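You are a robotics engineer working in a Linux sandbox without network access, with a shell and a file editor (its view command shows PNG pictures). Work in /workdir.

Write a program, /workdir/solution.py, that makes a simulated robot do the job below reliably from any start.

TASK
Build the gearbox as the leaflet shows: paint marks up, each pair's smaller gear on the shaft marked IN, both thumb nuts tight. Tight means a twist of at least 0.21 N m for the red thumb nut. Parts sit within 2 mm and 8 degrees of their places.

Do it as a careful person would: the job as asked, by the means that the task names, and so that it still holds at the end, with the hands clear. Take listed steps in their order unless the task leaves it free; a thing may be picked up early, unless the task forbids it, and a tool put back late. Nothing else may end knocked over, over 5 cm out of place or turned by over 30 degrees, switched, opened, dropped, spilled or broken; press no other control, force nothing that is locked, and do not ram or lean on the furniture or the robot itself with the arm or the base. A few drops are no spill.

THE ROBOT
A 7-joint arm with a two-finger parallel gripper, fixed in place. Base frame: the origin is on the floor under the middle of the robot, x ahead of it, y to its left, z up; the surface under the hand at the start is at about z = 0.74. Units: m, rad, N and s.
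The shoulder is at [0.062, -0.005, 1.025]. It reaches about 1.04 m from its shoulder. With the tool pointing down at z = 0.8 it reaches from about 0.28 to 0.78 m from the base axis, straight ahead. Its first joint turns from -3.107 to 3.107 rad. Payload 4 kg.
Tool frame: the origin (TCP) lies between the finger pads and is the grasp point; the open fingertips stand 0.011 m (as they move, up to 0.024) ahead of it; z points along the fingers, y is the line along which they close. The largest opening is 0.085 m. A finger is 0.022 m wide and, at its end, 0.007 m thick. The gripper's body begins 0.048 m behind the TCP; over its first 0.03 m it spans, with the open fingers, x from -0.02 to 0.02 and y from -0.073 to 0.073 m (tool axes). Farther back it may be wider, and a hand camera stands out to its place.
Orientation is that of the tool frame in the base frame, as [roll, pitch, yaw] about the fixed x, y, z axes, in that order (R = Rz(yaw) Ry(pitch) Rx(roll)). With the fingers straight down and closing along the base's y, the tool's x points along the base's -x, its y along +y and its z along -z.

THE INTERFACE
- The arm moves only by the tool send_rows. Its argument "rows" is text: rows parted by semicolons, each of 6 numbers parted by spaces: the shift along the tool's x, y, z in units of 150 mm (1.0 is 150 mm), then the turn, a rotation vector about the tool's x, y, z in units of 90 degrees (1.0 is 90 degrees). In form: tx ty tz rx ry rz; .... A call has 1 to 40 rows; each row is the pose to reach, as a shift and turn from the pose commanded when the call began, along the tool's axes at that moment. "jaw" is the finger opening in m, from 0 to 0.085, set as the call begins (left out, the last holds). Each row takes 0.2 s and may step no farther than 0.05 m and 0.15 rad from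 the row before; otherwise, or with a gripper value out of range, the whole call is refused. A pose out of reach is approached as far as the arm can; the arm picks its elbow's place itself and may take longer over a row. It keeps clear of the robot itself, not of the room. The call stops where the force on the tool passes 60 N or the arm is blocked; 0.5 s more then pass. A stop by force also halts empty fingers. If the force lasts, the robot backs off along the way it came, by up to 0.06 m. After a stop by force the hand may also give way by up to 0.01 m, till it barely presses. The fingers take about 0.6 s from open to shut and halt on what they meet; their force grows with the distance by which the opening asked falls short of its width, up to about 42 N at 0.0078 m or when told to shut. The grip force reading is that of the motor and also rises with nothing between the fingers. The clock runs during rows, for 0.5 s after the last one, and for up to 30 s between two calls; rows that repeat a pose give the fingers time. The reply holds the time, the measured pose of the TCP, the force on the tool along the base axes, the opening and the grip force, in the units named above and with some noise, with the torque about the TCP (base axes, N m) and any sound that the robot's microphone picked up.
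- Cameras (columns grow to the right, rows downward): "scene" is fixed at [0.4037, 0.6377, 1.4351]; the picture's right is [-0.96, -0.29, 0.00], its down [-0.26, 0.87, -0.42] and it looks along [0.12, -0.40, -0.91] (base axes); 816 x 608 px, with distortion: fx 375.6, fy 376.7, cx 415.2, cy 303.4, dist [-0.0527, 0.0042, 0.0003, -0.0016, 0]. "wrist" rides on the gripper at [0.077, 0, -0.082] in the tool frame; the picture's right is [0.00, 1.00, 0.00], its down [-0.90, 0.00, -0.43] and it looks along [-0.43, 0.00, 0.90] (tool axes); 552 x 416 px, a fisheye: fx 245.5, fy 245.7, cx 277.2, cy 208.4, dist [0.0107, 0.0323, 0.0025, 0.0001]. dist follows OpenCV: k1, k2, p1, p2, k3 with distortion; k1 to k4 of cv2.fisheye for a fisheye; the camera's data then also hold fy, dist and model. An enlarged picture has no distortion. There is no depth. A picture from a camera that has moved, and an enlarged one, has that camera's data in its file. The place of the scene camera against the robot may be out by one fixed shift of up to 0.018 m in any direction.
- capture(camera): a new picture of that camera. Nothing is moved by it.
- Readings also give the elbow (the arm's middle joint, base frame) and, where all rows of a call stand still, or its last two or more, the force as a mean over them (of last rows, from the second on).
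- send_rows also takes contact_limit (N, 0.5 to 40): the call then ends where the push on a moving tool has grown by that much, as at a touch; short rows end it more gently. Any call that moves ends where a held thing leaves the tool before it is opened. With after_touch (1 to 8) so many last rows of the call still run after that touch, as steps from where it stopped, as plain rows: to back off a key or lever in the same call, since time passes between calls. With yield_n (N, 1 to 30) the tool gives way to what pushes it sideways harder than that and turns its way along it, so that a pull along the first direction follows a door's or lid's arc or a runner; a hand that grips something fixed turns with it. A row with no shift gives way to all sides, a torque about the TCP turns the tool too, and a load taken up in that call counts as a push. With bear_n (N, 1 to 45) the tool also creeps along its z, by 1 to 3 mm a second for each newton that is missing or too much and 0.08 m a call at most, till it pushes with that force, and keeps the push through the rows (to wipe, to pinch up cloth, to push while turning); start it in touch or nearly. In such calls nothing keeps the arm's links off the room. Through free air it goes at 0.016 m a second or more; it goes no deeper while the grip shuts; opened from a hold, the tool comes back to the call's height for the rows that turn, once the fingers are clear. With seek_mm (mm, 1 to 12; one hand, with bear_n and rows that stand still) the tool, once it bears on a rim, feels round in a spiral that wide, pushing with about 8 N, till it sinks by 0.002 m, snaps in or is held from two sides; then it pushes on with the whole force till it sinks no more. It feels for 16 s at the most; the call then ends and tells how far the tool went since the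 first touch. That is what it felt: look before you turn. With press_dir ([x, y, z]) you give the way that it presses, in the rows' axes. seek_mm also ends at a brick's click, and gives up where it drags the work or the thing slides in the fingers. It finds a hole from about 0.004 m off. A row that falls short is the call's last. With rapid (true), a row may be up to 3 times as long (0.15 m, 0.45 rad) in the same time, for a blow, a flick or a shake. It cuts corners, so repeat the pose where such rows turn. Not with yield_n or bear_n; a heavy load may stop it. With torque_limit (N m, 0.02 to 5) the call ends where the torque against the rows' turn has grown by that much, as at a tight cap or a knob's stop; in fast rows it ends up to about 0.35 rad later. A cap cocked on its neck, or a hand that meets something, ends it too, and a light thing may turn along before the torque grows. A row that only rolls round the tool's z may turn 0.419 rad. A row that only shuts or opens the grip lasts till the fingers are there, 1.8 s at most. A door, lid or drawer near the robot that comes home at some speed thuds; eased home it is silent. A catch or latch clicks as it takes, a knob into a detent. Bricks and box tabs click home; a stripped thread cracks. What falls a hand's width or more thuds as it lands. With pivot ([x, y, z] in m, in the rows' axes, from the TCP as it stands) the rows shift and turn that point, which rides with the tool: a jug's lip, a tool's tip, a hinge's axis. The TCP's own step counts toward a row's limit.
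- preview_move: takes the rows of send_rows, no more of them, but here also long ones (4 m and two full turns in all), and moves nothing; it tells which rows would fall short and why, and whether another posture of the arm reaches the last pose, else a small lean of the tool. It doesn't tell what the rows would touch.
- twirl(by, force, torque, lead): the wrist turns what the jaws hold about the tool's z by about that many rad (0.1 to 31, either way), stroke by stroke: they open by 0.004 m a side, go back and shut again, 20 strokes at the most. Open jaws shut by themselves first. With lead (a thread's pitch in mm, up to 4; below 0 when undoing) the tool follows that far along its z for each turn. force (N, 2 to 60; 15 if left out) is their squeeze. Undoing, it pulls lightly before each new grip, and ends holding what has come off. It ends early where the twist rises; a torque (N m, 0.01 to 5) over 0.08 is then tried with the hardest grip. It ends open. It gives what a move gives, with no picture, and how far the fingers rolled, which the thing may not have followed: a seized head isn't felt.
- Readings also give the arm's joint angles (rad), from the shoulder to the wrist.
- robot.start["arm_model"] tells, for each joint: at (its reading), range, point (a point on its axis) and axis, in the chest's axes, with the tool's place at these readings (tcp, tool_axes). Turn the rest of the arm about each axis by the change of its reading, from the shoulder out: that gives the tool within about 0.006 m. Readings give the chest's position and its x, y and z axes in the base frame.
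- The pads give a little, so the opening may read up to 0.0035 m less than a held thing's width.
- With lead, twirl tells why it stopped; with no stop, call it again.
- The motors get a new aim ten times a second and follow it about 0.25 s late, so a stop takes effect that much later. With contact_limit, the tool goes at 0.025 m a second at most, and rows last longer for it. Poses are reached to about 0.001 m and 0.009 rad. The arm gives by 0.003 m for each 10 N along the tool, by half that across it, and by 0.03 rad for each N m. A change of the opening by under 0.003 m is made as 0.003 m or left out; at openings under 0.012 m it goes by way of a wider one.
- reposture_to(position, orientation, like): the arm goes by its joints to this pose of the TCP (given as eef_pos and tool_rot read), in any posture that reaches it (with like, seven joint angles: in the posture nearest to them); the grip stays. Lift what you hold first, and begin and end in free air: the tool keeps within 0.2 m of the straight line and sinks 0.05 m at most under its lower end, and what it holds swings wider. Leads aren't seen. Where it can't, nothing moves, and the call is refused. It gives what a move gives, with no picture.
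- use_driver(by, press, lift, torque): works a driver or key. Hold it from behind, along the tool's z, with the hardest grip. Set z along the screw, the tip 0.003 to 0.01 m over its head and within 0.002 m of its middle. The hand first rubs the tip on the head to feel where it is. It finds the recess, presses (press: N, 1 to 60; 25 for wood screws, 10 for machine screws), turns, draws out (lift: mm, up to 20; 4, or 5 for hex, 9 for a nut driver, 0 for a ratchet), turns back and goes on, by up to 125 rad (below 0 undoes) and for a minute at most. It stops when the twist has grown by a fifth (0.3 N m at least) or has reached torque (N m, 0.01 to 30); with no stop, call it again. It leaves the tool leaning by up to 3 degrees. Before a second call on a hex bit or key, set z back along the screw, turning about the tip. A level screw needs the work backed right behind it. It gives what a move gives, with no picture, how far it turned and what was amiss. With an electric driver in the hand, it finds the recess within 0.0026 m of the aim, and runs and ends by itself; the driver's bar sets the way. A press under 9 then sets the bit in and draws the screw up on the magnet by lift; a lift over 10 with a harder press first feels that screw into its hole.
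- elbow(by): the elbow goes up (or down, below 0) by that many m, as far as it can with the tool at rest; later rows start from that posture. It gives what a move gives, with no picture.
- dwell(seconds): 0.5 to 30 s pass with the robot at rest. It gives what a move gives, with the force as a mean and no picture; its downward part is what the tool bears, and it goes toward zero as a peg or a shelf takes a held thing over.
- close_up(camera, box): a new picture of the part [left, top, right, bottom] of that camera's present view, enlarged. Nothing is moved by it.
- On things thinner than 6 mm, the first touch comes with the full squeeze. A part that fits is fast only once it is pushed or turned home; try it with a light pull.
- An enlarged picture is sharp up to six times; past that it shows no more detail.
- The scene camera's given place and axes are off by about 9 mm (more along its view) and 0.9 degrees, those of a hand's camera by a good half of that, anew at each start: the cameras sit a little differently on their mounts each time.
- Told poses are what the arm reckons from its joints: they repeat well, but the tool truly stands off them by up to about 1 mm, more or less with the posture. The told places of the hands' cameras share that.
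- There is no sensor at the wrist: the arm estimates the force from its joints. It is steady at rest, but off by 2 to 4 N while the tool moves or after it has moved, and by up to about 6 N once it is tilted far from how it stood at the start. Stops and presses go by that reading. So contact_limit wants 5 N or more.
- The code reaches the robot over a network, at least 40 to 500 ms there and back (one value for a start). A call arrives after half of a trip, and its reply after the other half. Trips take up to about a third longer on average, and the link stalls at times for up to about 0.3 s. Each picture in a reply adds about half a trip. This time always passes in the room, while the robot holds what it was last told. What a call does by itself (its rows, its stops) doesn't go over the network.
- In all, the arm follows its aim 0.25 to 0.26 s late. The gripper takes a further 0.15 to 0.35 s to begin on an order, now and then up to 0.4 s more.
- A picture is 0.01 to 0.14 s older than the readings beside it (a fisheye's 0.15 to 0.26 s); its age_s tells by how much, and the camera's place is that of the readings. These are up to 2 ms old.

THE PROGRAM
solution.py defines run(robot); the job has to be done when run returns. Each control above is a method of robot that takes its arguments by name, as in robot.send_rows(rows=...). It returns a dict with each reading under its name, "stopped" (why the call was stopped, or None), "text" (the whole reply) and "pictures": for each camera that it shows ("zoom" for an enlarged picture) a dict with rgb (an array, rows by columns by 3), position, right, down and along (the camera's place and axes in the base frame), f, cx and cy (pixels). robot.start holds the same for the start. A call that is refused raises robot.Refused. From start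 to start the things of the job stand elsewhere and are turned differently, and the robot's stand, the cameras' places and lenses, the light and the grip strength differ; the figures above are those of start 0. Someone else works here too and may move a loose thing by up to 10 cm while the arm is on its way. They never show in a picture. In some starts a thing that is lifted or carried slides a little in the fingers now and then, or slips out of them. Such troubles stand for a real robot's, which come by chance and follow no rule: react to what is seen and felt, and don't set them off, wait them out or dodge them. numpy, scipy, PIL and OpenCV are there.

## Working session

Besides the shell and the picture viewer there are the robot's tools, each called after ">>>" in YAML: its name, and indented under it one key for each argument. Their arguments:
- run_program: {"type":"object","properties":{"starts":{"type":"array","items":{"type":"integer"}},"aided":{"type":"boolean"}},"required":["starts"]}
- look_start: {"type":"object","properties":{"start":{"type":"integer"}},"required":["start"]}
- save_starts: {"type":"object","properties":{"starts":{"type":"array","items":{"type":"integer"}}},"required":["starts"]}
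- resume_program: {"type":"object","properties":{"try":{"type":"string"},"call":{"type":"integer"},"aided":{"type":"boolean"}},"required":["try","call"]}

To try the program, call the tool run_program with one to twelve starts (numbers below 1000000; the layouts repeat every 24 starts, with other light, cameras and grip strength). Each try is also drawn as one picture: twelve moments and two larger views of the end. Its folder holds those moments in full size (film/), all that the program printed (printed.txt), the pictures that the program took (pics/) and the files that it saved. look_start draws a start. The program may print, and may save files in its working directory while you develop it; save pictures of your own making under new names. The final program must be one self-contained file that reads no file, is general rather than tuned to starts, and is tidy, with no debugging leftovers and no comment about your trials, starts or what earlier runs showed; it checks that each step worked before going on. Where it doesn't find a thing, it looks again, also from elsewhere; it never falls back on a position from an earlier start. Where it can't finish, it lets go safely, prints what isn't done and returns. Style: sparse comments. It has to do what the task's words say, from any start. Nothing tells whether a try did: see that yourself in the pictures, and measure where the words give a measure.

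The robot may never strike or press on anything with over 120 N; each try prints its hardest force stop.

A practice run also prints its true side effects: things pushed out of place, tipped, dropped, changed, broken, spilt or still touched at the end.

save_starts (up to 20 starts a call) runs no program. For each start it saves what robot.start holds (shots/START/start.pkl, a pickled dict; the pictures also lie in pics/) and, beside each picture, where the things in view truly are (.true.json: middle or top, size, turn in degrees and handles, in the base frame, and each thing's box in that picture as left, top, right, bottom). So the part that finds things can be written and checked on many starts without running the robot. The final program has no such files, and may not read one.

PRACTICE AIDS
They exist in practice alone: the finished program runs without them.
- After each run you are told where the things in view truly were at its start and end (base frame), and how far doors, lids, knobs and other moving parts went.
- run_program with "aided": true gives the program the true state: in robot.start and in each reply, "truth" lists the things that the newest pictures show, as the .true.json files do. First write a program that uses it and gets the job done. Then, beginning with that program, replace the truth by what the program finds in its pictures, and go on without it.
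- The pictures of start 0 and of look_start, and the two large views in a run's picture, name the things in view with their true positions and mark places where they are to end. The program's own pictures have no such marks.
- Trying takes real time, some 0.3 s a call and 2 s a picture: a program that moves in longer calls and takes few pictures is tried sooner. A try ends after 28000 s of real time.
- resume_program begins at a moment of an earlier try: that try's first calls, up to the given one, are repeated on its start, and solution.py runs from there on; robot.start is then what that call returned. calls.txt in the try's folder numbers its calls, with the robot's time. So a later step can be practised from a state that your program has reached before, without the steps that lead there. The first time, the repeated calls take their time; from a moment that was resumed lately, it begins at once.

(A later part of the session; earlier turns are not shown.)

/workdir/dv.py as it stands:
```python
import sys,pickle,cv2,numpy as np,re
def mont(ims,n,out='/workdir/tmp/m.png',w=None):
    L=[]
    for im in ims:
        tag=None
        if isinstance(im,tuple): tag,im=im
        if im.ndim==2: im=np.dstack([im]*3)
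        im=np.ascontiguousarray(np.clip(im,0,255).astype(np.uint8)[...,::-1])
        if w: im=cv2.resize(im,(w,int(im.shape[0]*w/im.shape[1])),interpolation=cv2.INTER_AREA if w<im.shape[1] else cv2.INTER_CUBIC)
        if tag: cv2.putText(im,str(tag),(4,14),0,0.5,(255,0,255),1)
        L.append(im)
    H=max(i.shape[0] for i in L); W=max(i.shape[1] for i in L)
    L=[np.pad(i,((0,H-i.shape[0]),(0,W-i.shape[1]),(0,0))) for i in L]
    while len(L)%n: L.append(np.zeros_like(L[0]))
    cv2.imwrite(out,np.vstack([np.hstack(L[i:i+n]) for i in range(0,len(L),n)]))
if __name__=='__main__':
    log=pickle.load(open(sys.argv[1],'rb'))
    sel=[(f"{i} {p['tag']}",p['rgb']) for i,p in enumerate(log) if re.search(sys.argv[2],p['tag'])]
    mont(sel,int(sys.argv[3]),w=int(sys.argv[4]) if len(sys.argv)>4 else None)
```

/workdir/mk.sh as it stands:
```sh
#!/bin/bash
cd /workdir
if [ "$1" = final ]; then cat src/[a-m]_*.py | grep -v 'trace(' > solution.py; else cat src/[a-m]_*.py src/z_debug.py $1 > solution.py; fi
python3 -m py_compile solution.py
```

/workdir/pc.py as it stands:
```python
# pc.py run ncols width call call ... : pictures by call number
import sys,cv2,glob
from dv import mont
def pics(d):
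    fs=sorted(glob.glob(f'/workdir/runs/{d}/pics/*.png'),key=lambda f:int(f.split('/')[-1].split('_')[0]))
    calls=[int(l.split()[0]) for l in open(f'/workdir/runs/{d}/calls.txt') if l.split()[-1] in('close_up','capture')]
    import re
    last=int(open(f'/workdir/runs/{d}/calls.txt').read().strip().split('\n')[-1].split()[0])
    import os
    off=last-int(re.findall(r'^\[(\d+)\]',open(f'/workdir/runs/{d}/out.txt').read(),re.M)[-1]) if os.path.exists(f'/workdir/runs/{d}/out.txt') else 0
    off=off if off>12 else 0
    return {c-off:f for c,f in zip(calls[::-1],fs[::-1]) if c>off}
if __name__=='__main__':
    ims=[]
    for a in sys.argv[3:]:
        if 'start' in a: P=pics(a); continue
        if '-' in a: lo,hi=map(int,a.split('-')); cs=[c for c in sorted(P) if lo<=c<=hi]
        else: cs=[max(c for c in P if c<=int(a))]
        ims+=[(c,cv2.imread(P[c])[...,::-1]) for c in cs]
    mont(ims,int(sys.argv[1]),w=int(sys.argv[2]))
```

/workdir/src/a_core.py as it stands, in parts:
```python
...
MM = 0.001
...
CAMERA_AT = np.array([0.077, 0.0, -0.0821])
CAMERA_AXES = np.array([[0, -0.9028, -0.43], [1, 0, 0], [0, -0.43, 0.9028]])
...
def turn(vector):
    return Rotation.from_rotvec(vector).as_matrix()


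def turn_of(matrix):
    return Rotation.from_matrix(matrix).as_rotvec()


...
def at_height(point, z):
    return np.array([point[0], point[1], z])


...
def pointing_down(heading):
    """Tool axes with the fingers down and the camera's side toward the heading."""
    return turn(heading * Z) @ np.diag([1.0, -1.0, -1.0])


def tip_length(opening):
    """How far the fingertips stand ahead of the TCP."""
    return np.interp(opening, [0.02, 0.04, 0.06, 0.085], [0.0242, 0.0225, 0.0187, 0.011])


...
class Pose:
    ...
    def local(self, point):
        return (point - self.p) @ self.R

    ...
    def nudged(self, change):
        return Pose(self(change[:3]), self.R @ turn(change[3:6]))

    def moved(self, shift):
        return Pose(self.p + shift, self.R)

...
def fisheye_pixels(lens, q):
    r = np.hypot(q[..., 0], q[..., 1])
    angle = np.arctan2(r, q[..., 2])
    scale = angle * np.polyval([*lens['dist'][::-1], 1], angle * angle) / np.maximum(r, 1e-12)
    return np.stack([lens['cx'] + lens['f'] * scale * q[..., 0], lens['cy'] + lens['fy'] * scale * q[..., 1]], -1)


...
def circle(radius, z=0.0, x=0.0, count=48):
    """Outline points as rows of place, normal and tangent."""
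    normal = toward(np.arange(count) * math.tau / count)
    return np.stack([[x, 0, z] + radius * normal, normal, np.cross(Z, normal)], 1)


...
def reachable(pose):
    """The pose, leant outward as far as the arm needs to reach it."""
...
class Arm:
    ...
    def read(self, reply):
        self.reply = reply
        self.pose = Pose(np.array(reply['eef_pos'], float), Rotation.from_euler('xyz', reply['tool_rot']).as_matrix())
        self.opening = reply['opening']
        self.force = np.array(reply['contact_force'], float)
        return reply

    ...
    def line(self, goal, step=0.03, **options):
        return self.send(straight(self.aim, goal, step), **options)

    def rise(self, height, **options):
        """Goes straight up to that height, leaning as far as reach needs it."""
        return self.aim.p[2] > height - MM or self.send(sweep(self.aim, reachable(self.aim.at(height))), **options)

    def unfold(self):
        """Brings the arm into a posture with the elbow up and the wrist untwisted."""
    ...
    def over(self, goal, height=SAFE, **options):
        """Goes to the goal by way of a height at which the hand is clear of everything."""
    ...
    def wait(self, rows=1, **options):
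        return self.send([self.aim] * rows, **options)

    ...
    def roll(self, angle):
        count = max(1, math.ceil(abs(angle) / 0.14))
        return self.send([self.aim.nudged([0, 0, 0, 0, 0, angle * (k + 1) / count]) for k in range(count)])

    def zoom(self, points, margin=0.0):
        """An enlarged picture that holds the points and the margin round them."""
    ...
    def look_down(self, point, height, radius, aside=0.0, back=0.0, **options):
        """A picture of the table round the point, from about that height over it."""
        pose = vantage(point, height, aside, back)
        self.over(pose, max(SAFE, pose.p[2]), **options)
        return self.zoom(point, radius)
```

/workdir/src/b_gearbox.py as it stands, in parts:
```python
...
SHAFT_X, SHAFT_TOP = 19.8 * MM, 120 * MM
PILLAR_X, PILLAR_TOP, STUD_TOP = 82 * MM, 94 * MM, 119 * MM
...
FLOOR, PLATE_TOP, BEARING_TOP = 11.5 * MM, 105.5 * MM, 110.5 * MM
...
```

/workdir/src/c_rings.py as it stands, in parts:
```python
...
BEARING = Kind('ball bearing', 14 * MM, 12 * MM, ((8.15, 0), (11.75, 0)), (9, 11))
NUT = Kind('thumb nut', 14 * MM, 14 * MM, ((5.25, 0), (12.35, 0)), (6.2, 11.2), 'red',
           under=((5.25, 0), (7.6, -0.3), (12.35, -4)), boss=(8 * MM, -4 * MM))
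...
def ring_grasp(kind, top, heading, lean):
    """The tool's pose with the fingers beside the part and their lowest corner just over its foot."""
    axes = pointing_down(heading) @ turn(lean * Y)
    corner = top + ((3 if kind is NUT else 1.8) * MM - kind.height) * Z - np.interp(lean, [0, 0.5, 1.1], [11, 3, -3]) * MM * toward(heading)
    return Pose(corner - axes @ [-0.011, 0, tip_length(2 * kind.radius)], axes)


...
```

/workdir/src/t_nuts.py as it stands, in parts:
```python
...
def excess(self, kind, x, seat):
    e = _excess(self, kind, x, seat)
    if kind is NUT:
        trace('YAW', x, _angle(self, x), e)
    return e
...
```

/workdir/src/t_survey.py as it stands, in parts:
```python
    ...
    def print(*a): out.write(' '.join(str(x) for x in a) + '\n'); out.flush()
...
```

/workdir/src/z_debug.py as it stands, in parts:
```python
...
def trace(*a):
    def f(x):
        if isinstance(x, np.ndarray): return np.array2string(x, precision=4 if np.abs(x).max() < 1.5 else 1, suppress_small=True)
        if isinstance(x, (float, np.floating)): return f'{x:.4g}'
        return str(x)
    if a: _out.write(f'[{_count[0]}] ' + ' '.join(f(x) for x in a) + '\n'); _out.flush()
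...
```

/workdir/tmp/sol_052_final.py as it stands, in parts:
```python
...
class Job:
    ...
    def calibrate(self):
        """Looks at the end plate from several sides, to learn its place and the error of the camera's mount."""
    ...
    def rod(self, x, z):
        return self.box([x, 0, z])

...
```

```bash
cd /workdir && for d in runs/059*; do echo $d; grep -E "YAW|SOUND|DONE" $d/out.txt | awk '{printf "%s ", $4} END {print ""}'; grep CURVE $d/out.txt | cut -c1-260; done
```

```text
runs/059_start80
None None None None None None None None None None  
[316] CURVE {'x': -0.082, 'left': None, 'force': 24.2, 'log': [(7, -84.2, 0.19, 0.0261, None), (7, -77.4, 0.0, 0.0261, None), (7, -70.3, 0.0, 0.0261, None), (7, -63.3, 0.08, 0.0261, None), (7, -56.5, 0.16, 0.0261, None), (7, -49.6, 0.42, 0.0261, None), (7, -42
[470] CURVE {'x': 0.082, 'left': None, 'force': 23.6, 'log': [(7, -84.4, 0.23, 0.0261, None), (7, -77.2, 0.25, 0.0261, None), (7, -70.4, 0.24, 0.0261, None), (7, -63.3, 0.33, 0.0261, None), (7, -56.4, 0.28, 0.0261, None), (7, -49.6, 0.57, 0.0261, None), (7, -4
runs/059_start81
None None None None None None None None None None  
[316] CURVE {'x': -0.082, 'left': None, 'force': 22.1, 'log': [(7, -84.4, -0.08, 0.0261, None), (7, -77.5, 0.12, 0.0261, None), (7, -70.2, 0.18, 0.0261, None), (7, -63.3, 0.11, 0.0261, None), (7, -56.3, 0.27, 0.0261, None), (7, -49.7, 0.2, 0.0261, None), (7, -
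[470] CURVE {'x': 0.082, 'left': None, 'force': 21.8, 'log': [(7, -84.1, 0.27, 0.0261, None), (7, -77.0, 0.16, 0.0261, None), (7, -70.0, 0.16, 0.0261, None), (7, -63.0, 0.24, 0.0261, None), (7, -55.8, 0.12, 0.0261, None), (7, -49.1, 0.17, 0.0261, None), (7, -4
runs/059_start84
None None None None None None None None None None  
[325] CURVE {'x': -0.082, 'left': None, 'force': 21.2, 'log': [(7, -84.2, 0.01, 0.026, None), (7, -77.2, -0.08, 0.026, None), (7, -69.9, 0.11, 0.026, None), (7, -63.2, 0.06, 0.026, None), (7, -56.2, 0.07, 0.026, None), (7, -49.3, 0.09, 0.026, None), (7, -42.4,
[479] CURVE {'x': 0.082, 'left': None, 'force': 21.7, 'log': [(7, -84.6, 0.06, 0.026, None), (7, -77.5, -0.01, 0.026, None), (7, -70.4, 0.03, 0.026, None), (7, -63.8, 0.13, 0.026, None), (7, -56.8, 0.08, 0.026, None), (7, -49.9, 0.17, 0.026, None), (7, -42.9, 
runs/059_start85
None None None None None None None None None None  
[321] CURVE {'x': -0.082, 'left': None, 'force': 26.4, 'log': [(7, -84.5, 0.12, 0.0259, None), (7, -77.3, 0.02, 0.0259, None), (7, -70.4, 0.21, 0.0259, None), (7, -63.5, 0.17, 0.0259, None), (7, -56.3, 0.03, 0.0259, None), (7, -49.4, 0.13, 0.0259, None), (7, -
[475] CURVE {'x': 0.082, 'left': None, 'force': 26.3, 'log': [(7, -84.0, 0.13, 0.0259, None), (7, -77.1, 0.24, 0.0259, None), (7, -69.8, 0.04, 0.0259, None), (7, -62.9, 0.14, 0.0259, None), (7, -56.0, 0.08, 0.0259, None), (7, -48.8, 0.33, 0.0259, None), (7, -4
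runs/059_start87
None None None None None None None None None None  
[317] CURVE {'x': -0.082, 'left': None, 'force': 35.8, 'log': [(7, -83.9, 0.14, 0.0273, None), (7, -77.2, 0.18, 0.0273, None), (7, -70.1, 0.06, 0.0273, None), (7, -62.8, -0.06, 0.0273, None), (7, -56.0, 0.07, 0.0273, None), (7, -48.9, 0.09, 0.0273, None), (7, 
[471] CURVE {'x': 0.082, 'left': None, 'force': 36.0, 'log': [(7, -84.2, -0.02, 0.0279, None), (7, -77.3, 0.01, 0.0279, None), (7, -70.3, -0.07, 0.0279, None), (7, -63.2, -0.15, 0.0279, None), (7, -56.4, -0.13, 0.0279, None), (7, -49.3, -0.06, 0.0279, None), (
runs/059_start89
None None None None None None None None None None  
[350] CURVE {'x': -0.082, 'left': None, 'force': 40.3, 'log': [(7, -84.1, 0.02, 0.0259, None), (7, -77.2, 0.04, 0.0259, None), (7, -70.3, -0.05, 0.0259, None), (7, -63.2, -0.01, 0.0259, None), (7, -56.3, 0.08, 0.0259, None), (7, -49.0, 0.07, 0.0259, None), (7,
[504] CURVE {'x': 0.082, 'left': None, 'force': 40.7, 'log': [(7, -83.9, 0.03, 0.0275, None), (7, -76.9, 0.11, 0.0275, None), (7, -69.9, 0.07, 0.0275, None), (7, -63.3, 0.15, 0.0275, None), (7, -56.2, -0.04, 0.0275, None), (7, -49.3, -0.01, 0.0275, None), (7, 
```

```bash
cd /workdir && ls runs/059_start80/pics | sed -n '1,6p;100,106p'; ls runs/059_start80/pics | wc -l; python3 pc.py 4 320 059_start80 140-235; cat > src/t_q.py <<'E'


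def _check(self):
    arm = self.arm
    arm.unfold()
    self.calibrate()
    def names(r):
        return [n['name'][:14] + (str(n['yaw']) if 'nut' in n['name'] else '') for n in r.get('truth') or []]
    for x in (-PILLAR_X, PILLAR_X):
        self.excess(NUT, x, PLATE_TOP + NUT.height)
        eye = (arm.pose @ Pose(CAMERA_AT, CAMERA_AXES)).nudged(arm.mount)
        u, v = fisheye_pixels(arm.lens, eye.local(self.rod(x, PLATE_TOP + 0.012)))
        trace(u, v, names(arm.robot.close_up(camera='wrist', box=[int(u - 46), int(v - 46), int(u + 46), int(v + 46)])))
        trace('wrist', names(arm.robot.capture(camera='wrist')))
        trace('scene', names(arm.robot.capture(camera='scene')))
        trace('zoom again', names(arm.robot.close_up(camera='wrist', box=[int(u - 46), int(v - 46), int(u + 46), int(v + 46)])))
Job.run = _check
E
./mk.sh src/t_q.py
```

```text
000_scene.json
000_scene.png
000_wrist.json
000_wrist.png
007_zoom.json
007_zoom.png
138_zoom.png
140_zoom.json
140_zoom.png
147_zoom.json
147_zoom.png
150_zoom.json
150_zoom.png
532
```

View /workdir/tmp/m.png

```text
read_image /workdir/tmp/m.png failed: ret.returncode=1, ret.stderr=b'convert: the picture is 1280x4480 pixels; each side may be at most 4096\n'
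```

>>> resume_program:
  try: "052_start89"
  call: 408
  aided: true

```text
start 89: the program ran to its end; ended at 1110 s after 32 calls; force stops 0; side effects: none; picture: runs/060_start89/film.png
truly, at the start (base frame, m): gearbox end plate middle [0.556, 0.371, 0.806], turned -43.0 degrees; bronze bush middle [0.598, 0.138, 0.748], turned -45.0 degrees; bronze bush middle [0.81, 0.007, 0.744], turned -150.0 degrees; small red marked gear middle [0.177, 0.52, 0.75], turned 4.0 degrees; large red marked gear middle [0.333, 0.648, 0.75], turned 117.0 degrees; small yellow marked gear middle [0.201, 0.421, 0.746], turned -95.0 degrees; large yellow marked gear middle [0.375, 0.474, 0.75], turned -45.0 degrees; small green marked gear middle [0.325, 0.41, 0.75], turned -45.0 degrees; large green marked gear middle [0.261, 0.593, 0.75], turned -42.0 degrees; small blue marked gear middle [0.105, 0.58, 0.746], turned -148.0 degrees; large blue marked gear middle [0.418, 0.699, 0.746], turned -37.0 degrees; white marked gear middle [0.311, 0.538, 0.75], turned -45.0 degrees; white marked gear middle [0.457, 0.512, 0.75], turned 126.0 degrees; black spacer middle [0.64, 0.096, 0.75], turned -45.0 degrees; black spacer middle [0.78, 0.108, 0.75], turned 47.0 degrees; bearing plate middle [0.838, 0.232, 0.757], turned -122.0 degrees
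truly, at the end (base frame, m): gearbox end plate middle [0.556, 0.371, 0.806], turned -43.0 degrees; small red marked gear middle [0.542, 0.384, 0.779], turned -96.0 degrees; large red marked gear middle [0.571, 0.357, 0.779], turned 11.0 degrees; small yellow marked gear middle [0.542, 0.384, 0.791], turned -167.0 degrees; large yellow marked gear middle [0.571, 0.357, 0.791], turned -44.0 degrees; small green marked gear middle [0.542, 0.384, 0.803], turned -37.0 degrees; large green marked gear middle [0.571, 0.357, 0.803], turned -38.0 degrees; large blue marked gear middle [0.571, 0.357, 0.815], turned -141.0 degrees; white marked gear middle [0.542, 0.384, 0.827], turned -47.0 degrees; white marked gear middle [0.571, 0.357, 0.827], turned 132.0 degrees; bearing plate middle [0.556, 0.371, 0.852], turned -43.0 degrees; small ball bearing middle [0.571, 0.357, 0.857], turned -49.0 degrees; small ball bearing middle [0.542, 0.384, 0.857], turned 101.0 degrees; red thumb nut middle [0.496, 0.426, 0.865], turned -76.0 degrees; red thumb nut middle [0.616, 0.315, 0.865], turned 91.0 degrees; gearbox leaflet middle [0.725, 0.561, 0.873], turned -46.0 degrees
```

```bash
cd /workdir && cat runs/060_start89/out.txt | cut -c1-420
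```

```text
[7] squares 0.7232
[19] mount [ 0.0034  0.0019 -0.0082 -0.0053 -0.0032 -0.0055] [0.5558 0.3696 0.7521] -43.01 0.003552 0.4386 6
[21]  seat thumb nut [-0.  -0.   0.5] 0.5441 [68.7  9.8  7.6]
[22] 272.6 252.1 ['gearbox end pl', 'small red mark', 'large red mark', 'small yellow m', 'large yellow m', 'small green ma', 'large green ma', 'large blue mar', 'white marked g', 'white marked g', 'bearing plate', 'small ball bea', 'small ball bea', 'red thumb nut-76.0', 'red thumb nut91.0', 'gearbox leafle']
[23] wrist ['gearbox end pl', 'small red mark', 'large red mark', 'small yellow m', 'large yellow m', 'small green ma', 'large green ma', 'small blue mar', 'large blue mar', 'white marked g', 'white marked g', 'bearing plate', 'small ball bea', 'small ball bea', 'red thumb nut-76.0', 'red thumb nut91.0']
[24] scene ['gearbox end pl', 'small red mark', 'large red mark', 'small yellow m', 'large yellow m', 'small green ma', 'large green ma', 'small blue mar', 'large blue mar', 'white marked g', 'white marked g', 'bearing plate', 'small ball bea', 'small ball bea', 'red thumb nut-76.0', 'red thumb nut91.0']
[25] zoom again ['gearbox end pl', 'small red mark', 'large red mark', 'small yellow m', 'large yellow m', 'small green ma', 'large green ma', 'small blue mar', 'large blue mar', 'white marked g', 'white marked g', 'bearing plate', 'small ball bea', 'small ball bea', 'red thumb nut-76.0', 'red thumb nut91.0']
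[27]  seat thumb nut [-0.5636  0.0482 -0.5   ] 0.6406 [94.5 16.2 13.1]
[28] 273.1 251.8 ['gearbox end pl', 'small red mark', 'large red mark', 'small yellow m', 'large yellow m', 'small green ma', 'large green ma', 'small blue mar', 'large blue mar', 'white marked g', 'white marked g', 'bearing plate', 'small ball bea', 'small ball bea', 'red thumb nut-76.0', 'red thumb nut91.0']
[29] wrist ['gearbox end pl', 'small red mark', 'large red mark', 'small yellow m', 'large yellow m', 'small green ma', 'large green ma', 'large blue mar', 'white marked g', 'white marked g', 'bearing plate', 'small ball bea', 'small ball bea', 'red thumb nut-76.0', 'red thumb nut91.0', 'blue gearbox t']
[30] scene ['gearbox end pl', 'small red mark', 'large red mark', 'small yellow m', 'large yellow m', 'small green ma', 'large green ma', 'large blue mar', 'white marked g', 'white marked g', 'bearing plate', 'small ball bea', 'small ball bea', 'red thumb nut-76.0', 'red thumb nut91.0', 'blue gearbox t']
[31] zoom again ['gearbox end pl', 'small red mark', 'large red mark', 'small yellow m', 'large yellow m', 'small green ma', 'large green ma', 'large blue mar', 'white marked g', 'white marked g', 'bearing plate', 'small ball bea', 'small ball bea', 'red thumb nut-76.0', 'red thumb nut91.0', 'blue gearbox t']
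[32] END
```

```bash
cd /workdir; cat > src/t_check.py <<'E'


def _check(self):
    arm = self.arm
    arm.unfold()
    self.calibrate()
    def yaws():
        got = {}
        for aside in (0, 0.05, -0.05, 0.1, -0.1):
            arm.look_down(self.box.p, 0.36, 0.12, aside)
            for n in arm.robot.capture(camera='wrist').get('truth') or []:
                if 'nut' in n['name']:
                    got[math.copysign(PILLAR_X, self.box.local(np.array(n['centre']))[0])] = n['yaw']
                if 'gear' in n['name'] and n['tilt']:
                    trace('TILT', n['name'], n['tilt'])
            if len(got) == 2:
                break
        return got
    axes = pointing_down(self.box.yaw + math.pi / 2) @ turn(1.0 * Y)
    arm.over(reachable(Pose(at_height(self.box([0, -0.11, 0]), 0.80), axes)), 0.96, jaw=0.085)
    view = arm.zoom(self.box(np.array([[a, 0, z] for a in (-0.07, 0.07) for z in (0, 0.125)])), 0.0)
    cv2.imwrite('side0.png', view.image[..., ::-1].astype(np.uint8))
    left, logs = yaws(), {}
    for x in (-PILLAR_X, PILLAR_X):
        tool = ring_grasp(NUT, self.rod(x, PLATE_TOP + NUT.height), self.box.yaw, 0)
        arm.over(tool.moved(0.015 * Z), 0.93, jaw=2 * NUT.radius + 10 * MM)
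        arm.line(tool, 3 * MM, contact_limit=8)
        arm.wait(3, jaw=0.0)
        force, start, log = arm.reply['finger_force'], arm.pose, []
        def step(d):
            arm.roll(math.radians(d))
            log.append((d, round(math.degrees(turn_of(start.R.T @ arm.pose.R)[2]), 1), arm.reply['moment'][2], arm.opening))
            return log[-1][2]
        arm.roll(math.radians(-125))
        arm.wait(2, jaw=2 * NUT.radius + 10 * MM)
        arm.wait(3, jaw=0.0)
        for _ in range(5):
            seen = [step(6) for _ in range(4)]
            while len(seen) < 26 and np.mean(seen[-2:]) < np.median(seen) + 0.2:
                seen.append(step(6))
            arm.roll(math.radians(-6 * len(seen)))
            log.append((-1, round(math.degrees(turn_of(start.R.T @ arm.pose.R)[2]), 1), arm.reply['moment'][2], arm.opening))
        arm.wait(3, jaw=2 * NUT.radius + 10 * MM)
        arm.rise(0.93)
        logs[x] = log
    after = yaws()
    for x in logs:
        trace('CURVE', repr(dict(left=left.get(x), after=after.get(x), force=force, log=logs[x])))
Job.run = _check
E
./mk.sh src/t_check.py; cat > nutfit.py <<'E'
import sys,glob,re,numpy as np,cv2
from scipy.optimize import least_squares
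panels=[]
for d in sorted(d for a in sys.argv[1:] for d in glob.glob(f'runs/{a}*')):
    for l in open(d+'/out.txt'):
        if 'SOUND' in l or 'TILT' in l: print(d,l)
        if 'CURVE' not in l: continue
        c=eval(l.split('CURVE ')[1].replace('np.float64',''))
        log=np.array(c['log'])
        if c['left'] is None or c['after'] is None: print(d,'no yaw'); continue
        off=((c['left']-c['after'])-log[-1,1]+180)%360-180
        log=log[log[:,0]>0]; a=log[:,1]+off
        def f(x): return x[0]+x[2]*np.maximum(a-x[1],0)-log[:,2]
        x=min((least_squares(f,[0,s,.01],loss='soft_l1',f_scale=.07) for s in (-50,-35,-20)),key=lambda r:r.cost).x
        y=min((least_squares(lambda y:f([*y,.0095]),[0,s],loss='soft_l1',f_scale=.07) for s in (-50,-35,-20)),key=lambda r:r.cost).x
        print(d[5:],'F',c['force'],'off',round(off),f'seat {x[1]:.0f} k {x[2]:.4f} T {-x[1]*x[2]:.2f} | fixed k: seat {y[1]:.0f} T {-y[1]*.0095:.2f} | top {a.max():.0f} open {np.median(log[:,3])}')
        im=np.full((220,320,3),255,np.uint8)
        P=lambda a,t:(int(260+a*2),int(160-(t-y[0])*250))
        cv2.line(im,P(-125,y[0]),P(30,y[0]),(0,0,0)); cv2.line(im,P(-125,y[0]+.21),P(30,y[0]+.21),(0,160,0)); cv2.line(im,P(0,-1),P(0,1),(0,0,0))
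        for ai,t in zip(a,log[:,2]): cv2.circle(im,P(ai,t),2,(0,0,220),-1)
        cv2.putText(im,d[9:]+f" {c['force']}N",(5,15),0,.45,(0,0,0)); panels.append(im)
while len(panels)%4: panels.append(panels[0]*0+255)
cv2.imwrite('tmp/m.png',np.vstack([np.hstack(panels[i:i+4]) for i in range(0,len(panels),4)]))
E
```

```text
(no output)
```

>>> resume_program:
  try: "052_start89"
  call: 408
  aided: true

```text
start 89: the program ran to its end; ended at 1343 s after 253 calls; force stops 0; side effects: none; picture: runs/061_start89/film.png
truly, at the start (base frame, m): gearbox end plate middle [0.556, 0.371, 0.806], turned -43.0 degrees; bronze bush middle [0.598, 0.138, 0.748], turned -45.0 degrees; bronze bush middle [0.81, 0.007, 0.744], turned -150.0 degrees; small red marked gear middle [0.177, 0.52, 0.75], turned 4.0 degrees; large red marked gear middle [0.333, 0.648, 0.75], turned 117.0 degrees; small yellow marked gear middle [0.201, 0.421, 0.746], turned -95.0 degrees; large yellow marked gear middle [0.375, 0.474, 0.75], turned -45.0 degrees; small green marked gear middle [0.325, 0.41, 0.75], turned -45.0 degrees; large green marked gear middle [0.261, 0.593, 0.75], turned -42.0 degrees; small blue marked gear middle [0.105, 0.58, 0.746], turned -148.0 degrees; large blue marked gear middle [0.418, 0.699, 0.746], turned -37.0 degrees; white marked gear middle [0.311, 0.538, 0.75], turned -45.0 degrees; white marked gear middle [0.457, 0.512, 0.75], turned 126.0 degrees; black spacer middle [0.64, 0.096, 0.75], turned -45.0 degrees; black spacer middle [0.78, 0.108, 0.75], turned 47.0 degrees; bearing plate middle [0.838, 0.232, 0.757], turned -122.0 degrees
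truly, at the end (base frame, m): gearbox end plate middle [0.556, 0.37, 0.806], turned -43.0 degrees; small red marked gear middle [0.542, 0.384, 0.779], turned -96.0 degrees; large red marked gear middle [0.571, 0.357, 0.779], turned 11.0 degrees; small yellow marked gear middle [0.542, 0.384, 0.791], turned -167.0 degrees; large yellow marked gear middle [0.571, 0.357, 0.791], turned -44.0 degrees; small green marked gear middle [0.542, 0.384, 0.803], turned -37.0 degrees; large green marked gear middle [0.571, 0.357, 0.803], turned -39.0 degrees; large blue marked gear middle [0.571, 0.357, 0.815], turned -141.0 degrees; white marked gear middle [0.542, 0.384, 0.827], turned -47.0 degrees; white marked gear middle [0.571, 0.357, 0.827], turned 132.0 degrees; bearing plate middle [0.556, 0.37, 0.852], turned -43.0 degrees; small ball bearing middle [0.571, 0.357, 0.857], turned -49.0 degrees; small ball bearing middle [0.542, 0.384, 0.857], turned 101.0 degrees; red thumb nut middle [0.496, 0.426, 0.865], turned 59.0 degrees; red thumb nut middle [0.616, 0.315, 0.865], turned -165.0 degrees; gearbox leaflet middle [0.725, 0.561, 0.873], turned -46.0 degrees
```

```bash
cd /workdir && python3 nutfit.py 061 && python3 - <<'E'
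import cv2,numpy as np
a=cv2.imread('/workdir/tmp/m.png')[:, :640]; b=cv2.resize(cv2.imread('/workdir/runs/061_start89/side0.png'),(640,640))
cv2.imwrite('/workdir/tmp/m.png',np.vstack([a,b]))
E
```

```text
061_start89 F 40.3 off -10 seat -38 k 0.0078 T 0.29 | fixed k: seat -32 T 0.30 | top 2 open 0.0256
061_start89 F 40.3 off 21 seat -30 k 0.0094 T 0.28 | fixed k: seat -30 T 0.28 | top 3 open 0.0259
```

View /workdir/tmp/m.png

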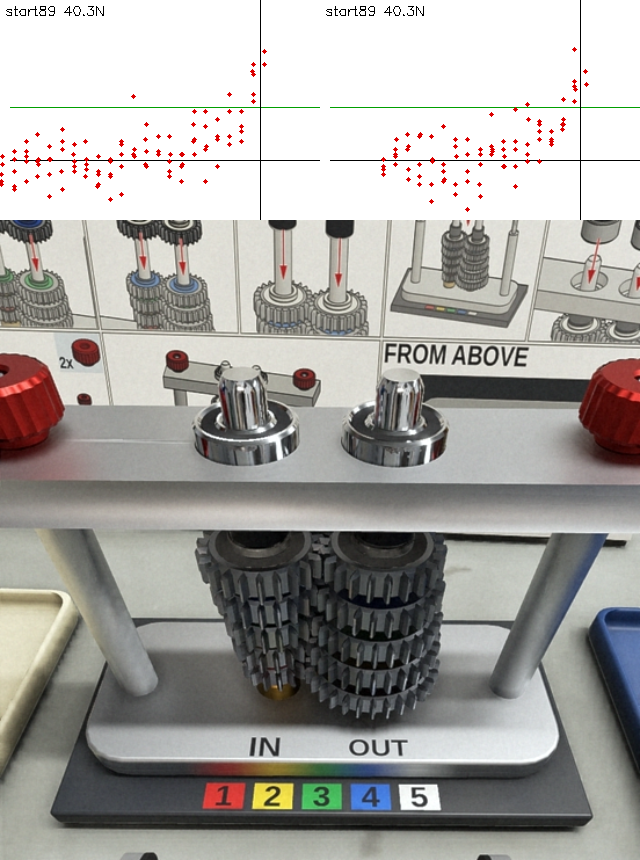

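>>> resume_program:
  try: "052_start81"
  call: 474
  aided: true

```text
start 81: the program ran to its end; ended at 1433 s after 238 calls; force stops 0; side effects: none; picture: runs/062_start81/film.png
truly, at the start (base frame, m): gearbox end plate middle [0.628, 0.245, 0.806], turned -47.0 degrees; bronze bush middle [0.668, -0.003, 0.748], turned -45.0 degrees; bronze bush middle [0.752, -0.012, 0.748], turned 69.0 degrees; small red marked gear middle [0.263, 0.288, 0.746], turned 35.0 degrees; large red marked gear middle [0.382, 0.501, 0.75], turned 112.0 degrees; small yellow marked gear middle [0.163, 0.431, 0.746], turned -146.0 degrees; large yellow marked gear middle [0.445, 0.333, 0.75], turned -45.0 degrees; small green marked gear middle [0.396, 0.269, 0.75], turned -45.0 degrees; large green marked gear middle [0.318, 0.46, 0.75], turned -45.0 degrees; small blue marked gear middle [0.21, 0.343, 0.746], turned -31.0 degrees; large blue marked gear middle [0.455, 0.592, 0.746], turned -134.0 degrees; white marked gear middle [0.316, 0.237, 0.746], turned 53.0 degrees; white marked gear middle [0.53, 0.379, 0.75], turned 88.0 degrees; black spacer middle [0.711, -0.046, 0.75], turned -45.0 degrees; black spacer middle [0.952, -0.129, 0.746], turned 161.0 degrees; bearing plate middle [0.841, 0.043, 0.758], turned -45.0 degrees
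truly, at the end (base frame, m): gearbox end plate middle [0.627, 0.244, 0.806], turned -48.0 degrees; large red marked gear middle [0.641, 0.229, 0.779], turned 88.0 degrees; large yellow marked gear middle [0.641, 0.229, 0.791], turned -52.0 degrees; large green marked gear middle [0.641, 0.229, 0.803], turned -29.0 degrees; large blue marked gear middle [0.641, 0.229, 0.815], turned -108.0 degrees; bearing plate middle [0.627, 0.244, 0.852], turned -48.0 degrees; small ball bearing middle [0.614, 0.259, 0.857], turned -56.0 degrees; small ball bearing middle [0.641, 0.229, 0.857], turned -180.0 degrees; red thumb nut middle [0.572, 0.305, 0.865], turned 10.0 degrees; red thumb nut middle [0.682, 0.183, 0.865], turned 10.0 degrees; blue gearbox tray middle [0.788, -0.01, 0.747], turned -45.0 degrees; gearbox leaflet middle [0.735, 0.469, 0.873], turned -46.0 degrees
```

>>> resume_program:
  try: "052_start84"
  call: 444
  aided: true

```text
start 84: the program ran to its end; ended at 1399 s after 222 calls; force stops 0; side effects: none; picture: runs/063_start84/film.png
truly, at the start (base frame, m): gearbox end plate middle [0.652, 0.324, 0.806], turned -57.0 degrees; bronze bush middle [0.688, 0.084, 0.748], turned -45.0 degrees; bronze bush middle [0.734, 0.131, 0.748], turned -45.0 degrees; small red marked gear middle [0.217, 0.481, 0.746], turned -171.0 degrees; large red marked gear middle [0.412, 0.624, 0.75], turned -45.0 degrees; small yellow marked gear middle [0.273, 0.612, 0.746], turned 104.0 degrees; large yellow marked gear middle [0.481, 0.438, 0.75], turned -45.0 degrees; small green marked gear middle [0.431, 0.375, 0.75], turned -45.0 degrees; large green marked gear middle [0.332, 0.362, 0.746], turned -92.0 degrees; small blue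 marked gear middle [0.325, 0.506, 0.75], turned 140.0 degrees; large blue marked gear middle [0.475, 0.56, 0.75], turned -45.0 degrees; white marked gear middle [0.373, 0.552, 0.75], turned -127.0 degrees; white marked gear middle [0.519, 0.516, 0.75], turned -45.0 degrees; black spacer middle [0.731, 0.042, 0.75], turned -45.0 degrees; black spacer middle [0.764, 0.109, 0.75], turned 60.0 degrees; bearing plate middle [0.893, 0.153, 0.759], turned -136.0 degrees
truly, at the end (base frame, m): gearbox end plate middle [0.652, 0.324, 0.806], turned -57.0 degrees; large red marked gear middle [0.663, 0.307, 0.779], turned -89.0 degrees; large yellow marked gear middle [0.662, 0.307, 0.791], turned -30.0 degrees; large green marked gear middle [0.663, 0.307, 0.803], turned -24.0 degrees; large blue marked gear middle [0.663, 0.307, 0.815], turned -27.0 degrees; bearing plate middle [0.652, 0.323, 0.852], turned 123.0 degrees; small ball bearing middle [0.641, 0.34, 0.857], turned -57.0 degrees; small ball bearing middle [0.662, 0.307, 0.857], turned 168.0 degrees; red thumb nut middle [0.696, 0.255, 0.865], turned -1.0 degrees; red thumb nut middle [0.607, 0.392, 0.865], turned 0.0 degrees; blue gearbox tray middle [0.808, 0.078, 0.747], turned -45.0 degrees; gearbox leaflet middle [0.855, 0.502, 0.873], turned -41.0 degrees
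```

>>> resume_program:
  try: "052_start80"
  call: 427
  aided: true

```text
start 80: the program ran to its end; ended at 1372 s after 255 calls; force stops 0; side effects: none; picture: runs/064_start80/film.png
truly, at the start (base frame, m): gearbox end plate middle [0.519, 0.325, 0.806], turned -51.0 degrees; bronze bush middle [0.562, 0.103, 0.748], turned -45.0 degrees; bronze bush middle [0.673, 0.139, 0.748], turned 61.0 degrees; small red marked gear middle [0.214, 0.331, 0.746], turned -158.0 degrees; large red marked gear middle [0.27, 0.624, 0.75], turned -45.0 degrees; small yellow marked gear middle [0.128, 0.609, 0.746], turned 24.0 degrees; large yellow marked gear middle [0.339, 0.439, 0.75], turned -45.0 degrees; small green marked gear middle [0.29, 0.375, 0.75], turned -45.0 degrees; large green marked gear middle [0.243, 0.424, 0.75], turned -35.0 degrees; small blue marked gear middle [0.162, 0.517, 0.75], turned -124.0 degrees; large blue marked gear middle [0.334, 0.56, 0.75], turned -45.0 degrees; white marked gear middle [0.066, 0.486, 0.746], turned -179.0 degrees; white marked gear middle [0.424, 0.502, 0.75], turned -30.0 degrees; black spacer middle [0.604, 0.06, 0.75], turned -45.0 degrees; black spacer middle [0.599, 0.121, 0.75], turned -88.0 degrees; bearing plate middle [0.773, 0.177, 0.76], turned 56.0 degrees
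truly, at the end (base frame, m): gearbox end plate middle [0.518, 0.325, 0.806], turned -51.0 degrees; large red marked gear middle [0.531, 0.31, 0.779], turned -6.0 degrees; large yellow marked gear middle [0.531, 0.31, 0.791], turned -50.0 degrees; large green marked gear middle [0.531, 0.31, 0.803], turned -30.0 degrees; large blue marked gear middle [0.531, 0.31, 0.815], turned -17.0 degrees; bearing plate middle [0.518, 0.325, 0.852], turned 129.0 degrees; small ball bearing middle [0.506, 0.341, 0.857], turned -57.0 degrees; small ball bearing middle [0.531, 0.31, 0.857], turned 137.0 degrees; red thumb nut middle [0.57, 0.262, 0.865], turned 51.0 degrees; red thumb nut middle [0.467, 0.389, 0.865], turned -129.0 degrees; blue gearbox tray middle [0.682, 0.096, 0.747], turned -45.0 degrees; gearbox leaflet middle [0.688, 0.53, 0.873], turned -42.0 degrees
```

```bash
cd /workdir; python3 nutfit.py 062 063 064
```

```text
runs/062_start81 no yaw
runs/062_start81 no yaw
runs/063_start84 no yaw
runs/063_start84 no yaw
runs/064_start80 no yaw
runs/064_start80 no yaw
Traceback (most recent call last):
  File "/workdir/nutfit.py", line 23, in <module>
    cv2.imwrite('tmp/m.png',np.vstack([np.hstack(panels[i:i+4]) for i in range(0,len(panels),4)]))
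                            ~~~~~~~~~^^^^^^^^^^^^^^^^^^^^^^^^^^^^^^^^^^^^^^^^^^^^^^^^^^^^^^^^^^^^
    return _nx.concatenate(arrs, 0, dtype=dtype, casting=casting)
           ~~~~~~~~~~~~~~~^^^^^^^^^^^^^^^^^^^^^^^^^^^^^^^^^^^^^^^
ValueError: need at least one array to concatenate
```

View /workdir/tmp/m.png

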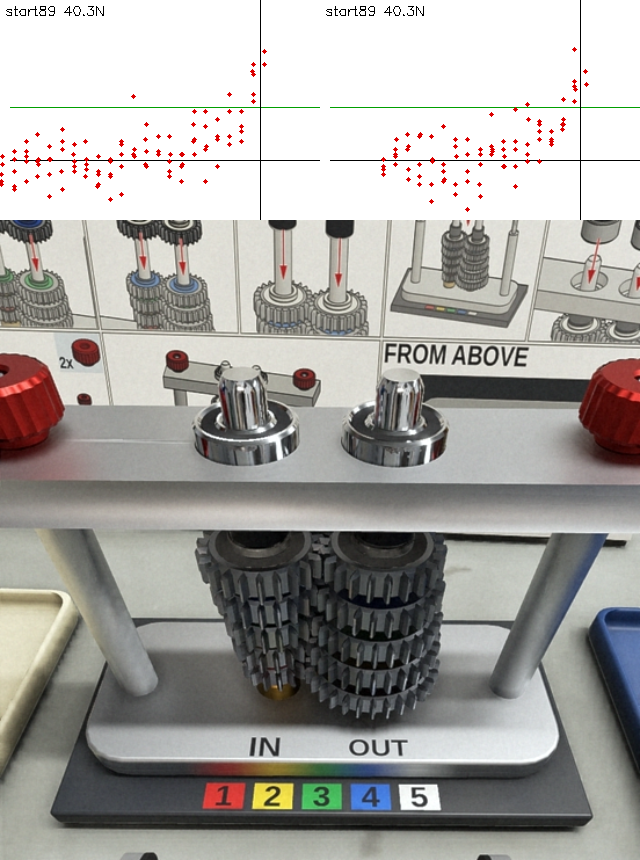

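```bash
cd /workdir && python3 - <<'E'
s=open('nutfit.py').read()
s=s.replace("panels=[]\n","panels=[]\nK={'062':[(-80,10),(-98,10)],'063':[(-86,0),(-86,-1)],'064':[(139,-129),(-81,51)]}\n")
s=s.replace("        log=np.array(c['log'])\n","        log=np.array(c['log'])\n        if d[5:8] in K: c['left'],c['after']=K[d[5:8]].pop(0)\n")
open('nutfit.py','w').write(s)
E
python3 nutfit.py 062 063 064 061; python3 - <<'E'
import cv2,numpy as np
a=cv2.imread('/workdir/tmp/m.png')
b=np.hstack([cv2.resize(cv2.imread(f'/workdir/runs/{r}/side0.png'),(426,426)) for r in ('062_start81','063_start84','064_start80')])
b=cv2.resize(b,(1280,426))
cv2.imwrite('/workdir/tmp/m.png',np.vstack([a,b]))
E
```

```text
061_start89 F 40.3 off -10 seat -38 k 0.0078 T 0.29 | fixed k: seat -32 T 0.30 | top 2 open 0.0256
061_start89 F 40.3 off 21 seat -30 k 0.0094 T 0.28 | fixed k: seat -30 T 0.28 | top 3 open 0.0259
062_start81 F 21.7 off 35 seat -20 k 0.0187 T 0.38 | fixed k: seat -28 T 0.26 | top -0 open 0.0261
062_start81 F 21.7 off 17 seat -42 k 0.0061 T 0.26 | fixed k: seat -30 T 0.28 | top 5 open 0.0261
063_start84 F 22.3 off 40 seat -28 k 0.0111 T 0.31 | fixed k: seat -31 T 0.29 | top 3 open 0.026
063_start84 F 22.3 off 40 seat -34 k 0.0086 T 0.29 | fixed k: seat -32 T 0.31 | top 4 open 0.026
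064_start80 F 24.2 off 33 seat -27 k 0.0169 T 0.46 | fixed k: seat -37 T 0.35 | top -2 open 0.0261
064_start80 F 24.2 off -7 seat -82 k 0.0024 T 0.20 | fixed k: seat -19 T 0.18 | top 11 open 0.0261
```

View /workdir/tmp/m.png

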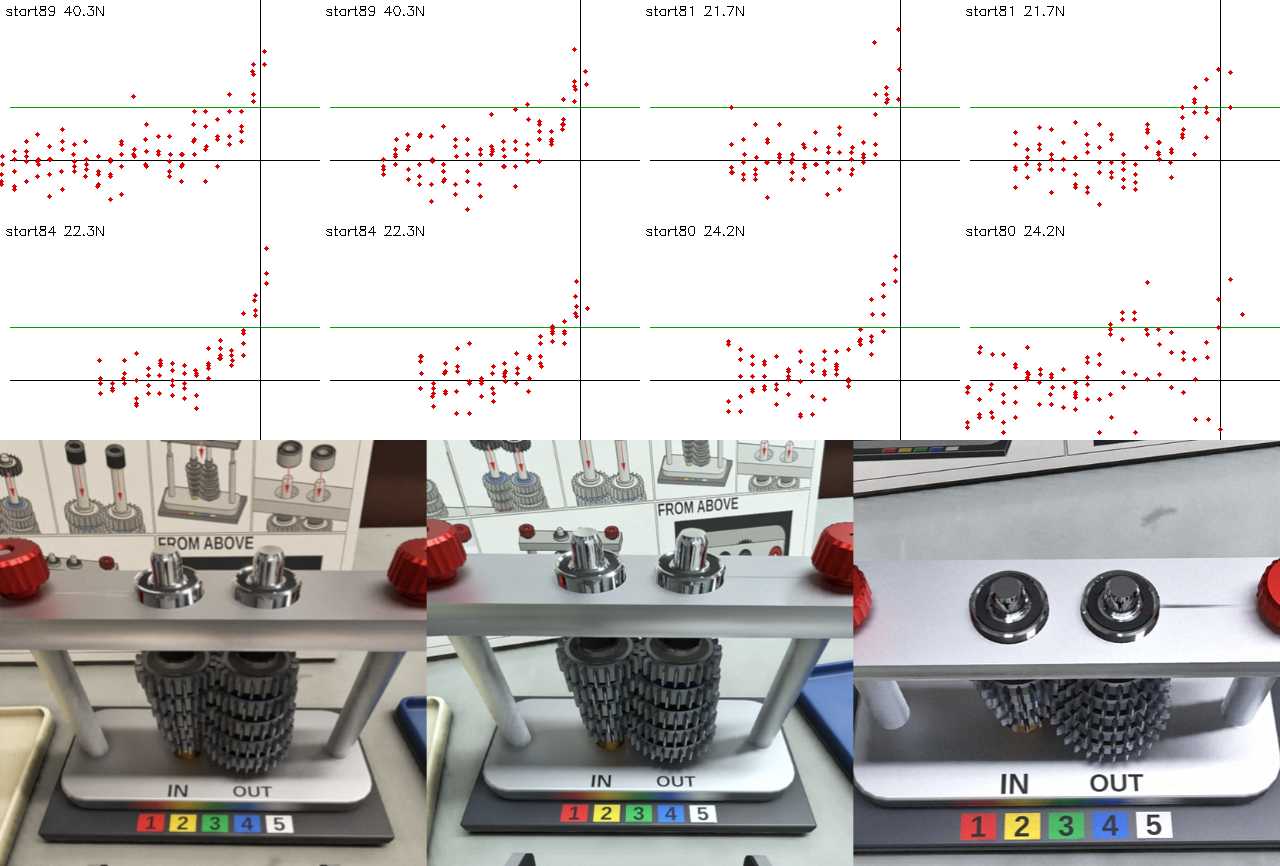

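```bash
cd /workdir; python3 - <<'E'
import numpy as np
l=[l for l in open('runs/064_start80/out.txt') if 'CURVE' in l][1]
c=eval(l.split('CURVE ')[1].replace('np.float64',''))
row=[]
for d,a,t,o in c['log']:
    if d<0: print(' '.join(row)); print('   back at',a,o); row=[]
    else: row.append(f'{a-7:.0f}:{t*100:.0f}/{o*1000:.1f}')
E
cat > src/t_q.py <<'E'


def _check(self):
    arm = self.arm
    arm.unfold()
    self.calibrate()
    axes = pointing_down(self.box.yaw + math.pi / 2) @ turn(0.9 * Y)
    arm.over(reachable(Pose(self.box([0, -0.03, 0.2]), axes)), 1.0, jaw=0.085)
    for k, (x, z, r) in enumerate(((0, 0.04, 0.06), (0.14, 0.11, 0.06), (0, 0.13, 0.22))):
        view = arm.zoom(self.box([x, 0.18 + 0.58 * z, z - 0.012]), r)
        cv2.imwrite(f'side{k}.png', view.image[..., ::-1].astype(np.uint8))
    for x in (-SHAFT_X, SHAFT_X):
        press = Pose(self.rod(x, BEARING_TOP + tip_length(0.018)), pointing_down(self.box.yaw))
        arm.over(press.moved(0.014 * Z), 1.0, jaw=0.018)
        arm.line(press.moved(-0.012 * Z), 1.5 * MM, contact_limit=8)
        print('touch', (arm.pose.p - press.p)[2] / MM, arm.force)
        arm.wait(25, bear_n=45)
        arm.aim = arm.pose
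        print('pushed', (arm.pose.p - press.p)[2] / MM, arm.force, [l for l in arm.reply['text'].split('\n') if 'heard' in l])
        arm.line(press.moved(0.02 * Z))
        print('excess', self.excess(BEARING, x, BEARING_TOP))
    arm.look_down(self.box.p, 0.36, 0.12)
Job.run = _check
E
./mk.sh src/t_q.py
```

```text
-126:1/26.1 -120:6/26.1 -114:7/26.1 -108:3/26.1 -102:17/26.1 -96:22/26.1 -90:24/26.1 -84:22/26.1 -78:17/26.1 -72:8/26.1 -66:21/26.1 -60:26/26.1 -55:42/26.1 -49:47/26.1
   back at -125.2 0.0261
-126:17/26.1 -120:33/26.1 -114:30/26.1 -108:30/26.1 -102:11/26.1 -96:23/26.1 -90:22/26.1 -84:17/26.1 -78:17/26.1 -72:15/26.1 -66:29/25.5 -60:30/25.5 -55:38/26.1 -49:36/26.1 -43:44/26.1 -37:59/26.7
   back at -125.3 0.0261
-126:17/26.1 -120:31/26.1 -114:5/26.1 -108:11/26.1 -102:26/26.1 -96:33/26.1 -90:19/26.1 -84:21/26.1 -78:24/26.1 -72:19/26.1 -66:27/26.1 -60:30/26.1 -55:40/25.5 -49:44/26.1 -43:47/26.1 -37:40/26.7 -31:40/27.5 -24:39/28.1 -18:15/28.1 -12:4/27.5 -6:4/27.3 -0:0/26.4 5:60/26.1 11:46/27.3
   back at -125.2 0.0261
-126:15/26.1 -121:12/26.1 -115:16/26.1 -108:-1/26.1 -103:5/26.1 -96:20/26.1 -90:10/26.1 -85:14/26.1 -78:9/26.1 -72:13/26.1 -67:18/26.1 -60:12/26.1 -55:14/26.1 -48:17/26.1 -42:-1/26.1 -37:20/26.1 -31:22/26.1 -24:17/26.1 -18:28/25.5 -12:20/26.1 -7:35/26.1 -1:41/26.1
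   back at -125.2 0.0261
-126:3/26.1 -121:5/26.1 -114:18/26.1 -108:14/26.1 -102:25/26.1 -96:21/26.1 -90:19/26.1 -84:10/26.1 -78:17/26.1 -73:14/26.1 -66:12/26.1 -60:-1/26.1 -54:5/26.1 -48:23/26.1 -43:22/26.1 -36:38/26.1 -31:34/26.1 -24:31/26.1 -19:31/26.1 -13:28/25.5 -7:29/26.1 -1:52/26.1
   back at -125.1 0.0261
```

>>> resume_program:
  try: "052_start80"
  call: 427

```text
start 80: the program ran to its end; ended at 1168 s after 38 calls; force stops 0; side effects: none; picture: runs/065_start80/film.png
truly, at the start (base frame, m): gearbox end plate middle [0.519, 0.325, 0.806], turned -51.0 degrees; bronze bush middle [0.562, 0.103, 0.748], turned -45.0 degrees; bronze bush middle [0.673, 0.139, 0.748], turned 61.0 degrees; small red marked gear middle [0.214, 0.331, 0.746], turned -158.0 degrees; large red marked gear middle [0.27, 0.624, 0.75], turned -45.0 degrees; small yellow marked gear middle [0.128, 0.609, 0.746], turned 24.0 degrees; large yellow marked gear middle [0.339, 0.439, 0.75], turned -45.0 degrees; small green marked gear middle [0.29, 0.375, 0.75], turned -45.0 degrees; large green marked gear middle [0.243, 0.424, 0.75], turned -35.0 degrees; small blue marked gear middle [0.162, 0.517, 0.75], turned -124.0 degrees; large blue marked gear middle [0.334, 0.56, 0.75], turned -45.0 degrees; white marked gear middle [0.066, 0.486, 0.746], turned -179.0 degrees; white marked gear middle [0.424, 0.502, 0.75], turned -30.0 degrees; black spacer middle [0.604, 0.06, 0.75], turned -45.0 degrees; black spacer middle [0.599, 0.121, 0.75], turned -88.0 degrees; bearing plate middle [0.773, 0.177, 0.76], turned 56.0 degrees
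truly, at the end (base frame, m): gearbox end plate middle [0.518, 0.325, 0.806], turned -51.0 degrees; large red marked gear middle [0.531, 0.31, 0.779], turned -6.0 degrees; large yellow marked gear middle [0.531, 0.31, 0.791], turned -50.0 degrees; large green marked gear middle [0.531, 0.31, 0.803], turned -29.0 degrees; large blue marked gear middle [0.531, 0.31, 0.815], turned -17.0 degrees; bearing plate middle [0.518, 0.325, 0.852], turned 129.0 degrees; small ball bearing middle [0.506, 0.341, 0.857], turned -57.0 degrees; small ball bearing middle [0.531, 0.31, 0.857], turned 137.0 degrees; red thumb nut middle [0.57, 0.262, 0.865], turned -81.0 degrees; red thumb nut middle [0.467, 0.389, 0.865], turned 139.0 degrees; gearbox leaflet middle [0.688, 0.53, 0.873], turned -42.0 degrees; blue gearbox tray middle [0.682, 0.096, 0.747], turned -45.0 degrees; cream gear tray middle [0.276, 0.502, 0.747], turned -45.0 degrees
touch -0.0375762730676632 [-0.7 -1.6  0.3]
pushed -0.43757627306761915 [-9.3 -5.9 46. ] []
excess 0.0004999999999999866
touch -0.0375762730676632 [-1.  -1.1  1.7]
pushed -0.1375762730676522 [-12.6  -7.5  45. ] []
excess -0.0009999999999999593
```

```bash
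cd /workdir && python3 - <<'E'
import cv2
from dv import mont
mont([(k,cv2.imread(f'/workdir/runs/065_start80/side{k}.png')[...,::-1]) for k in (0,1)],2,w=640)
E
```

```text
(no output)
```

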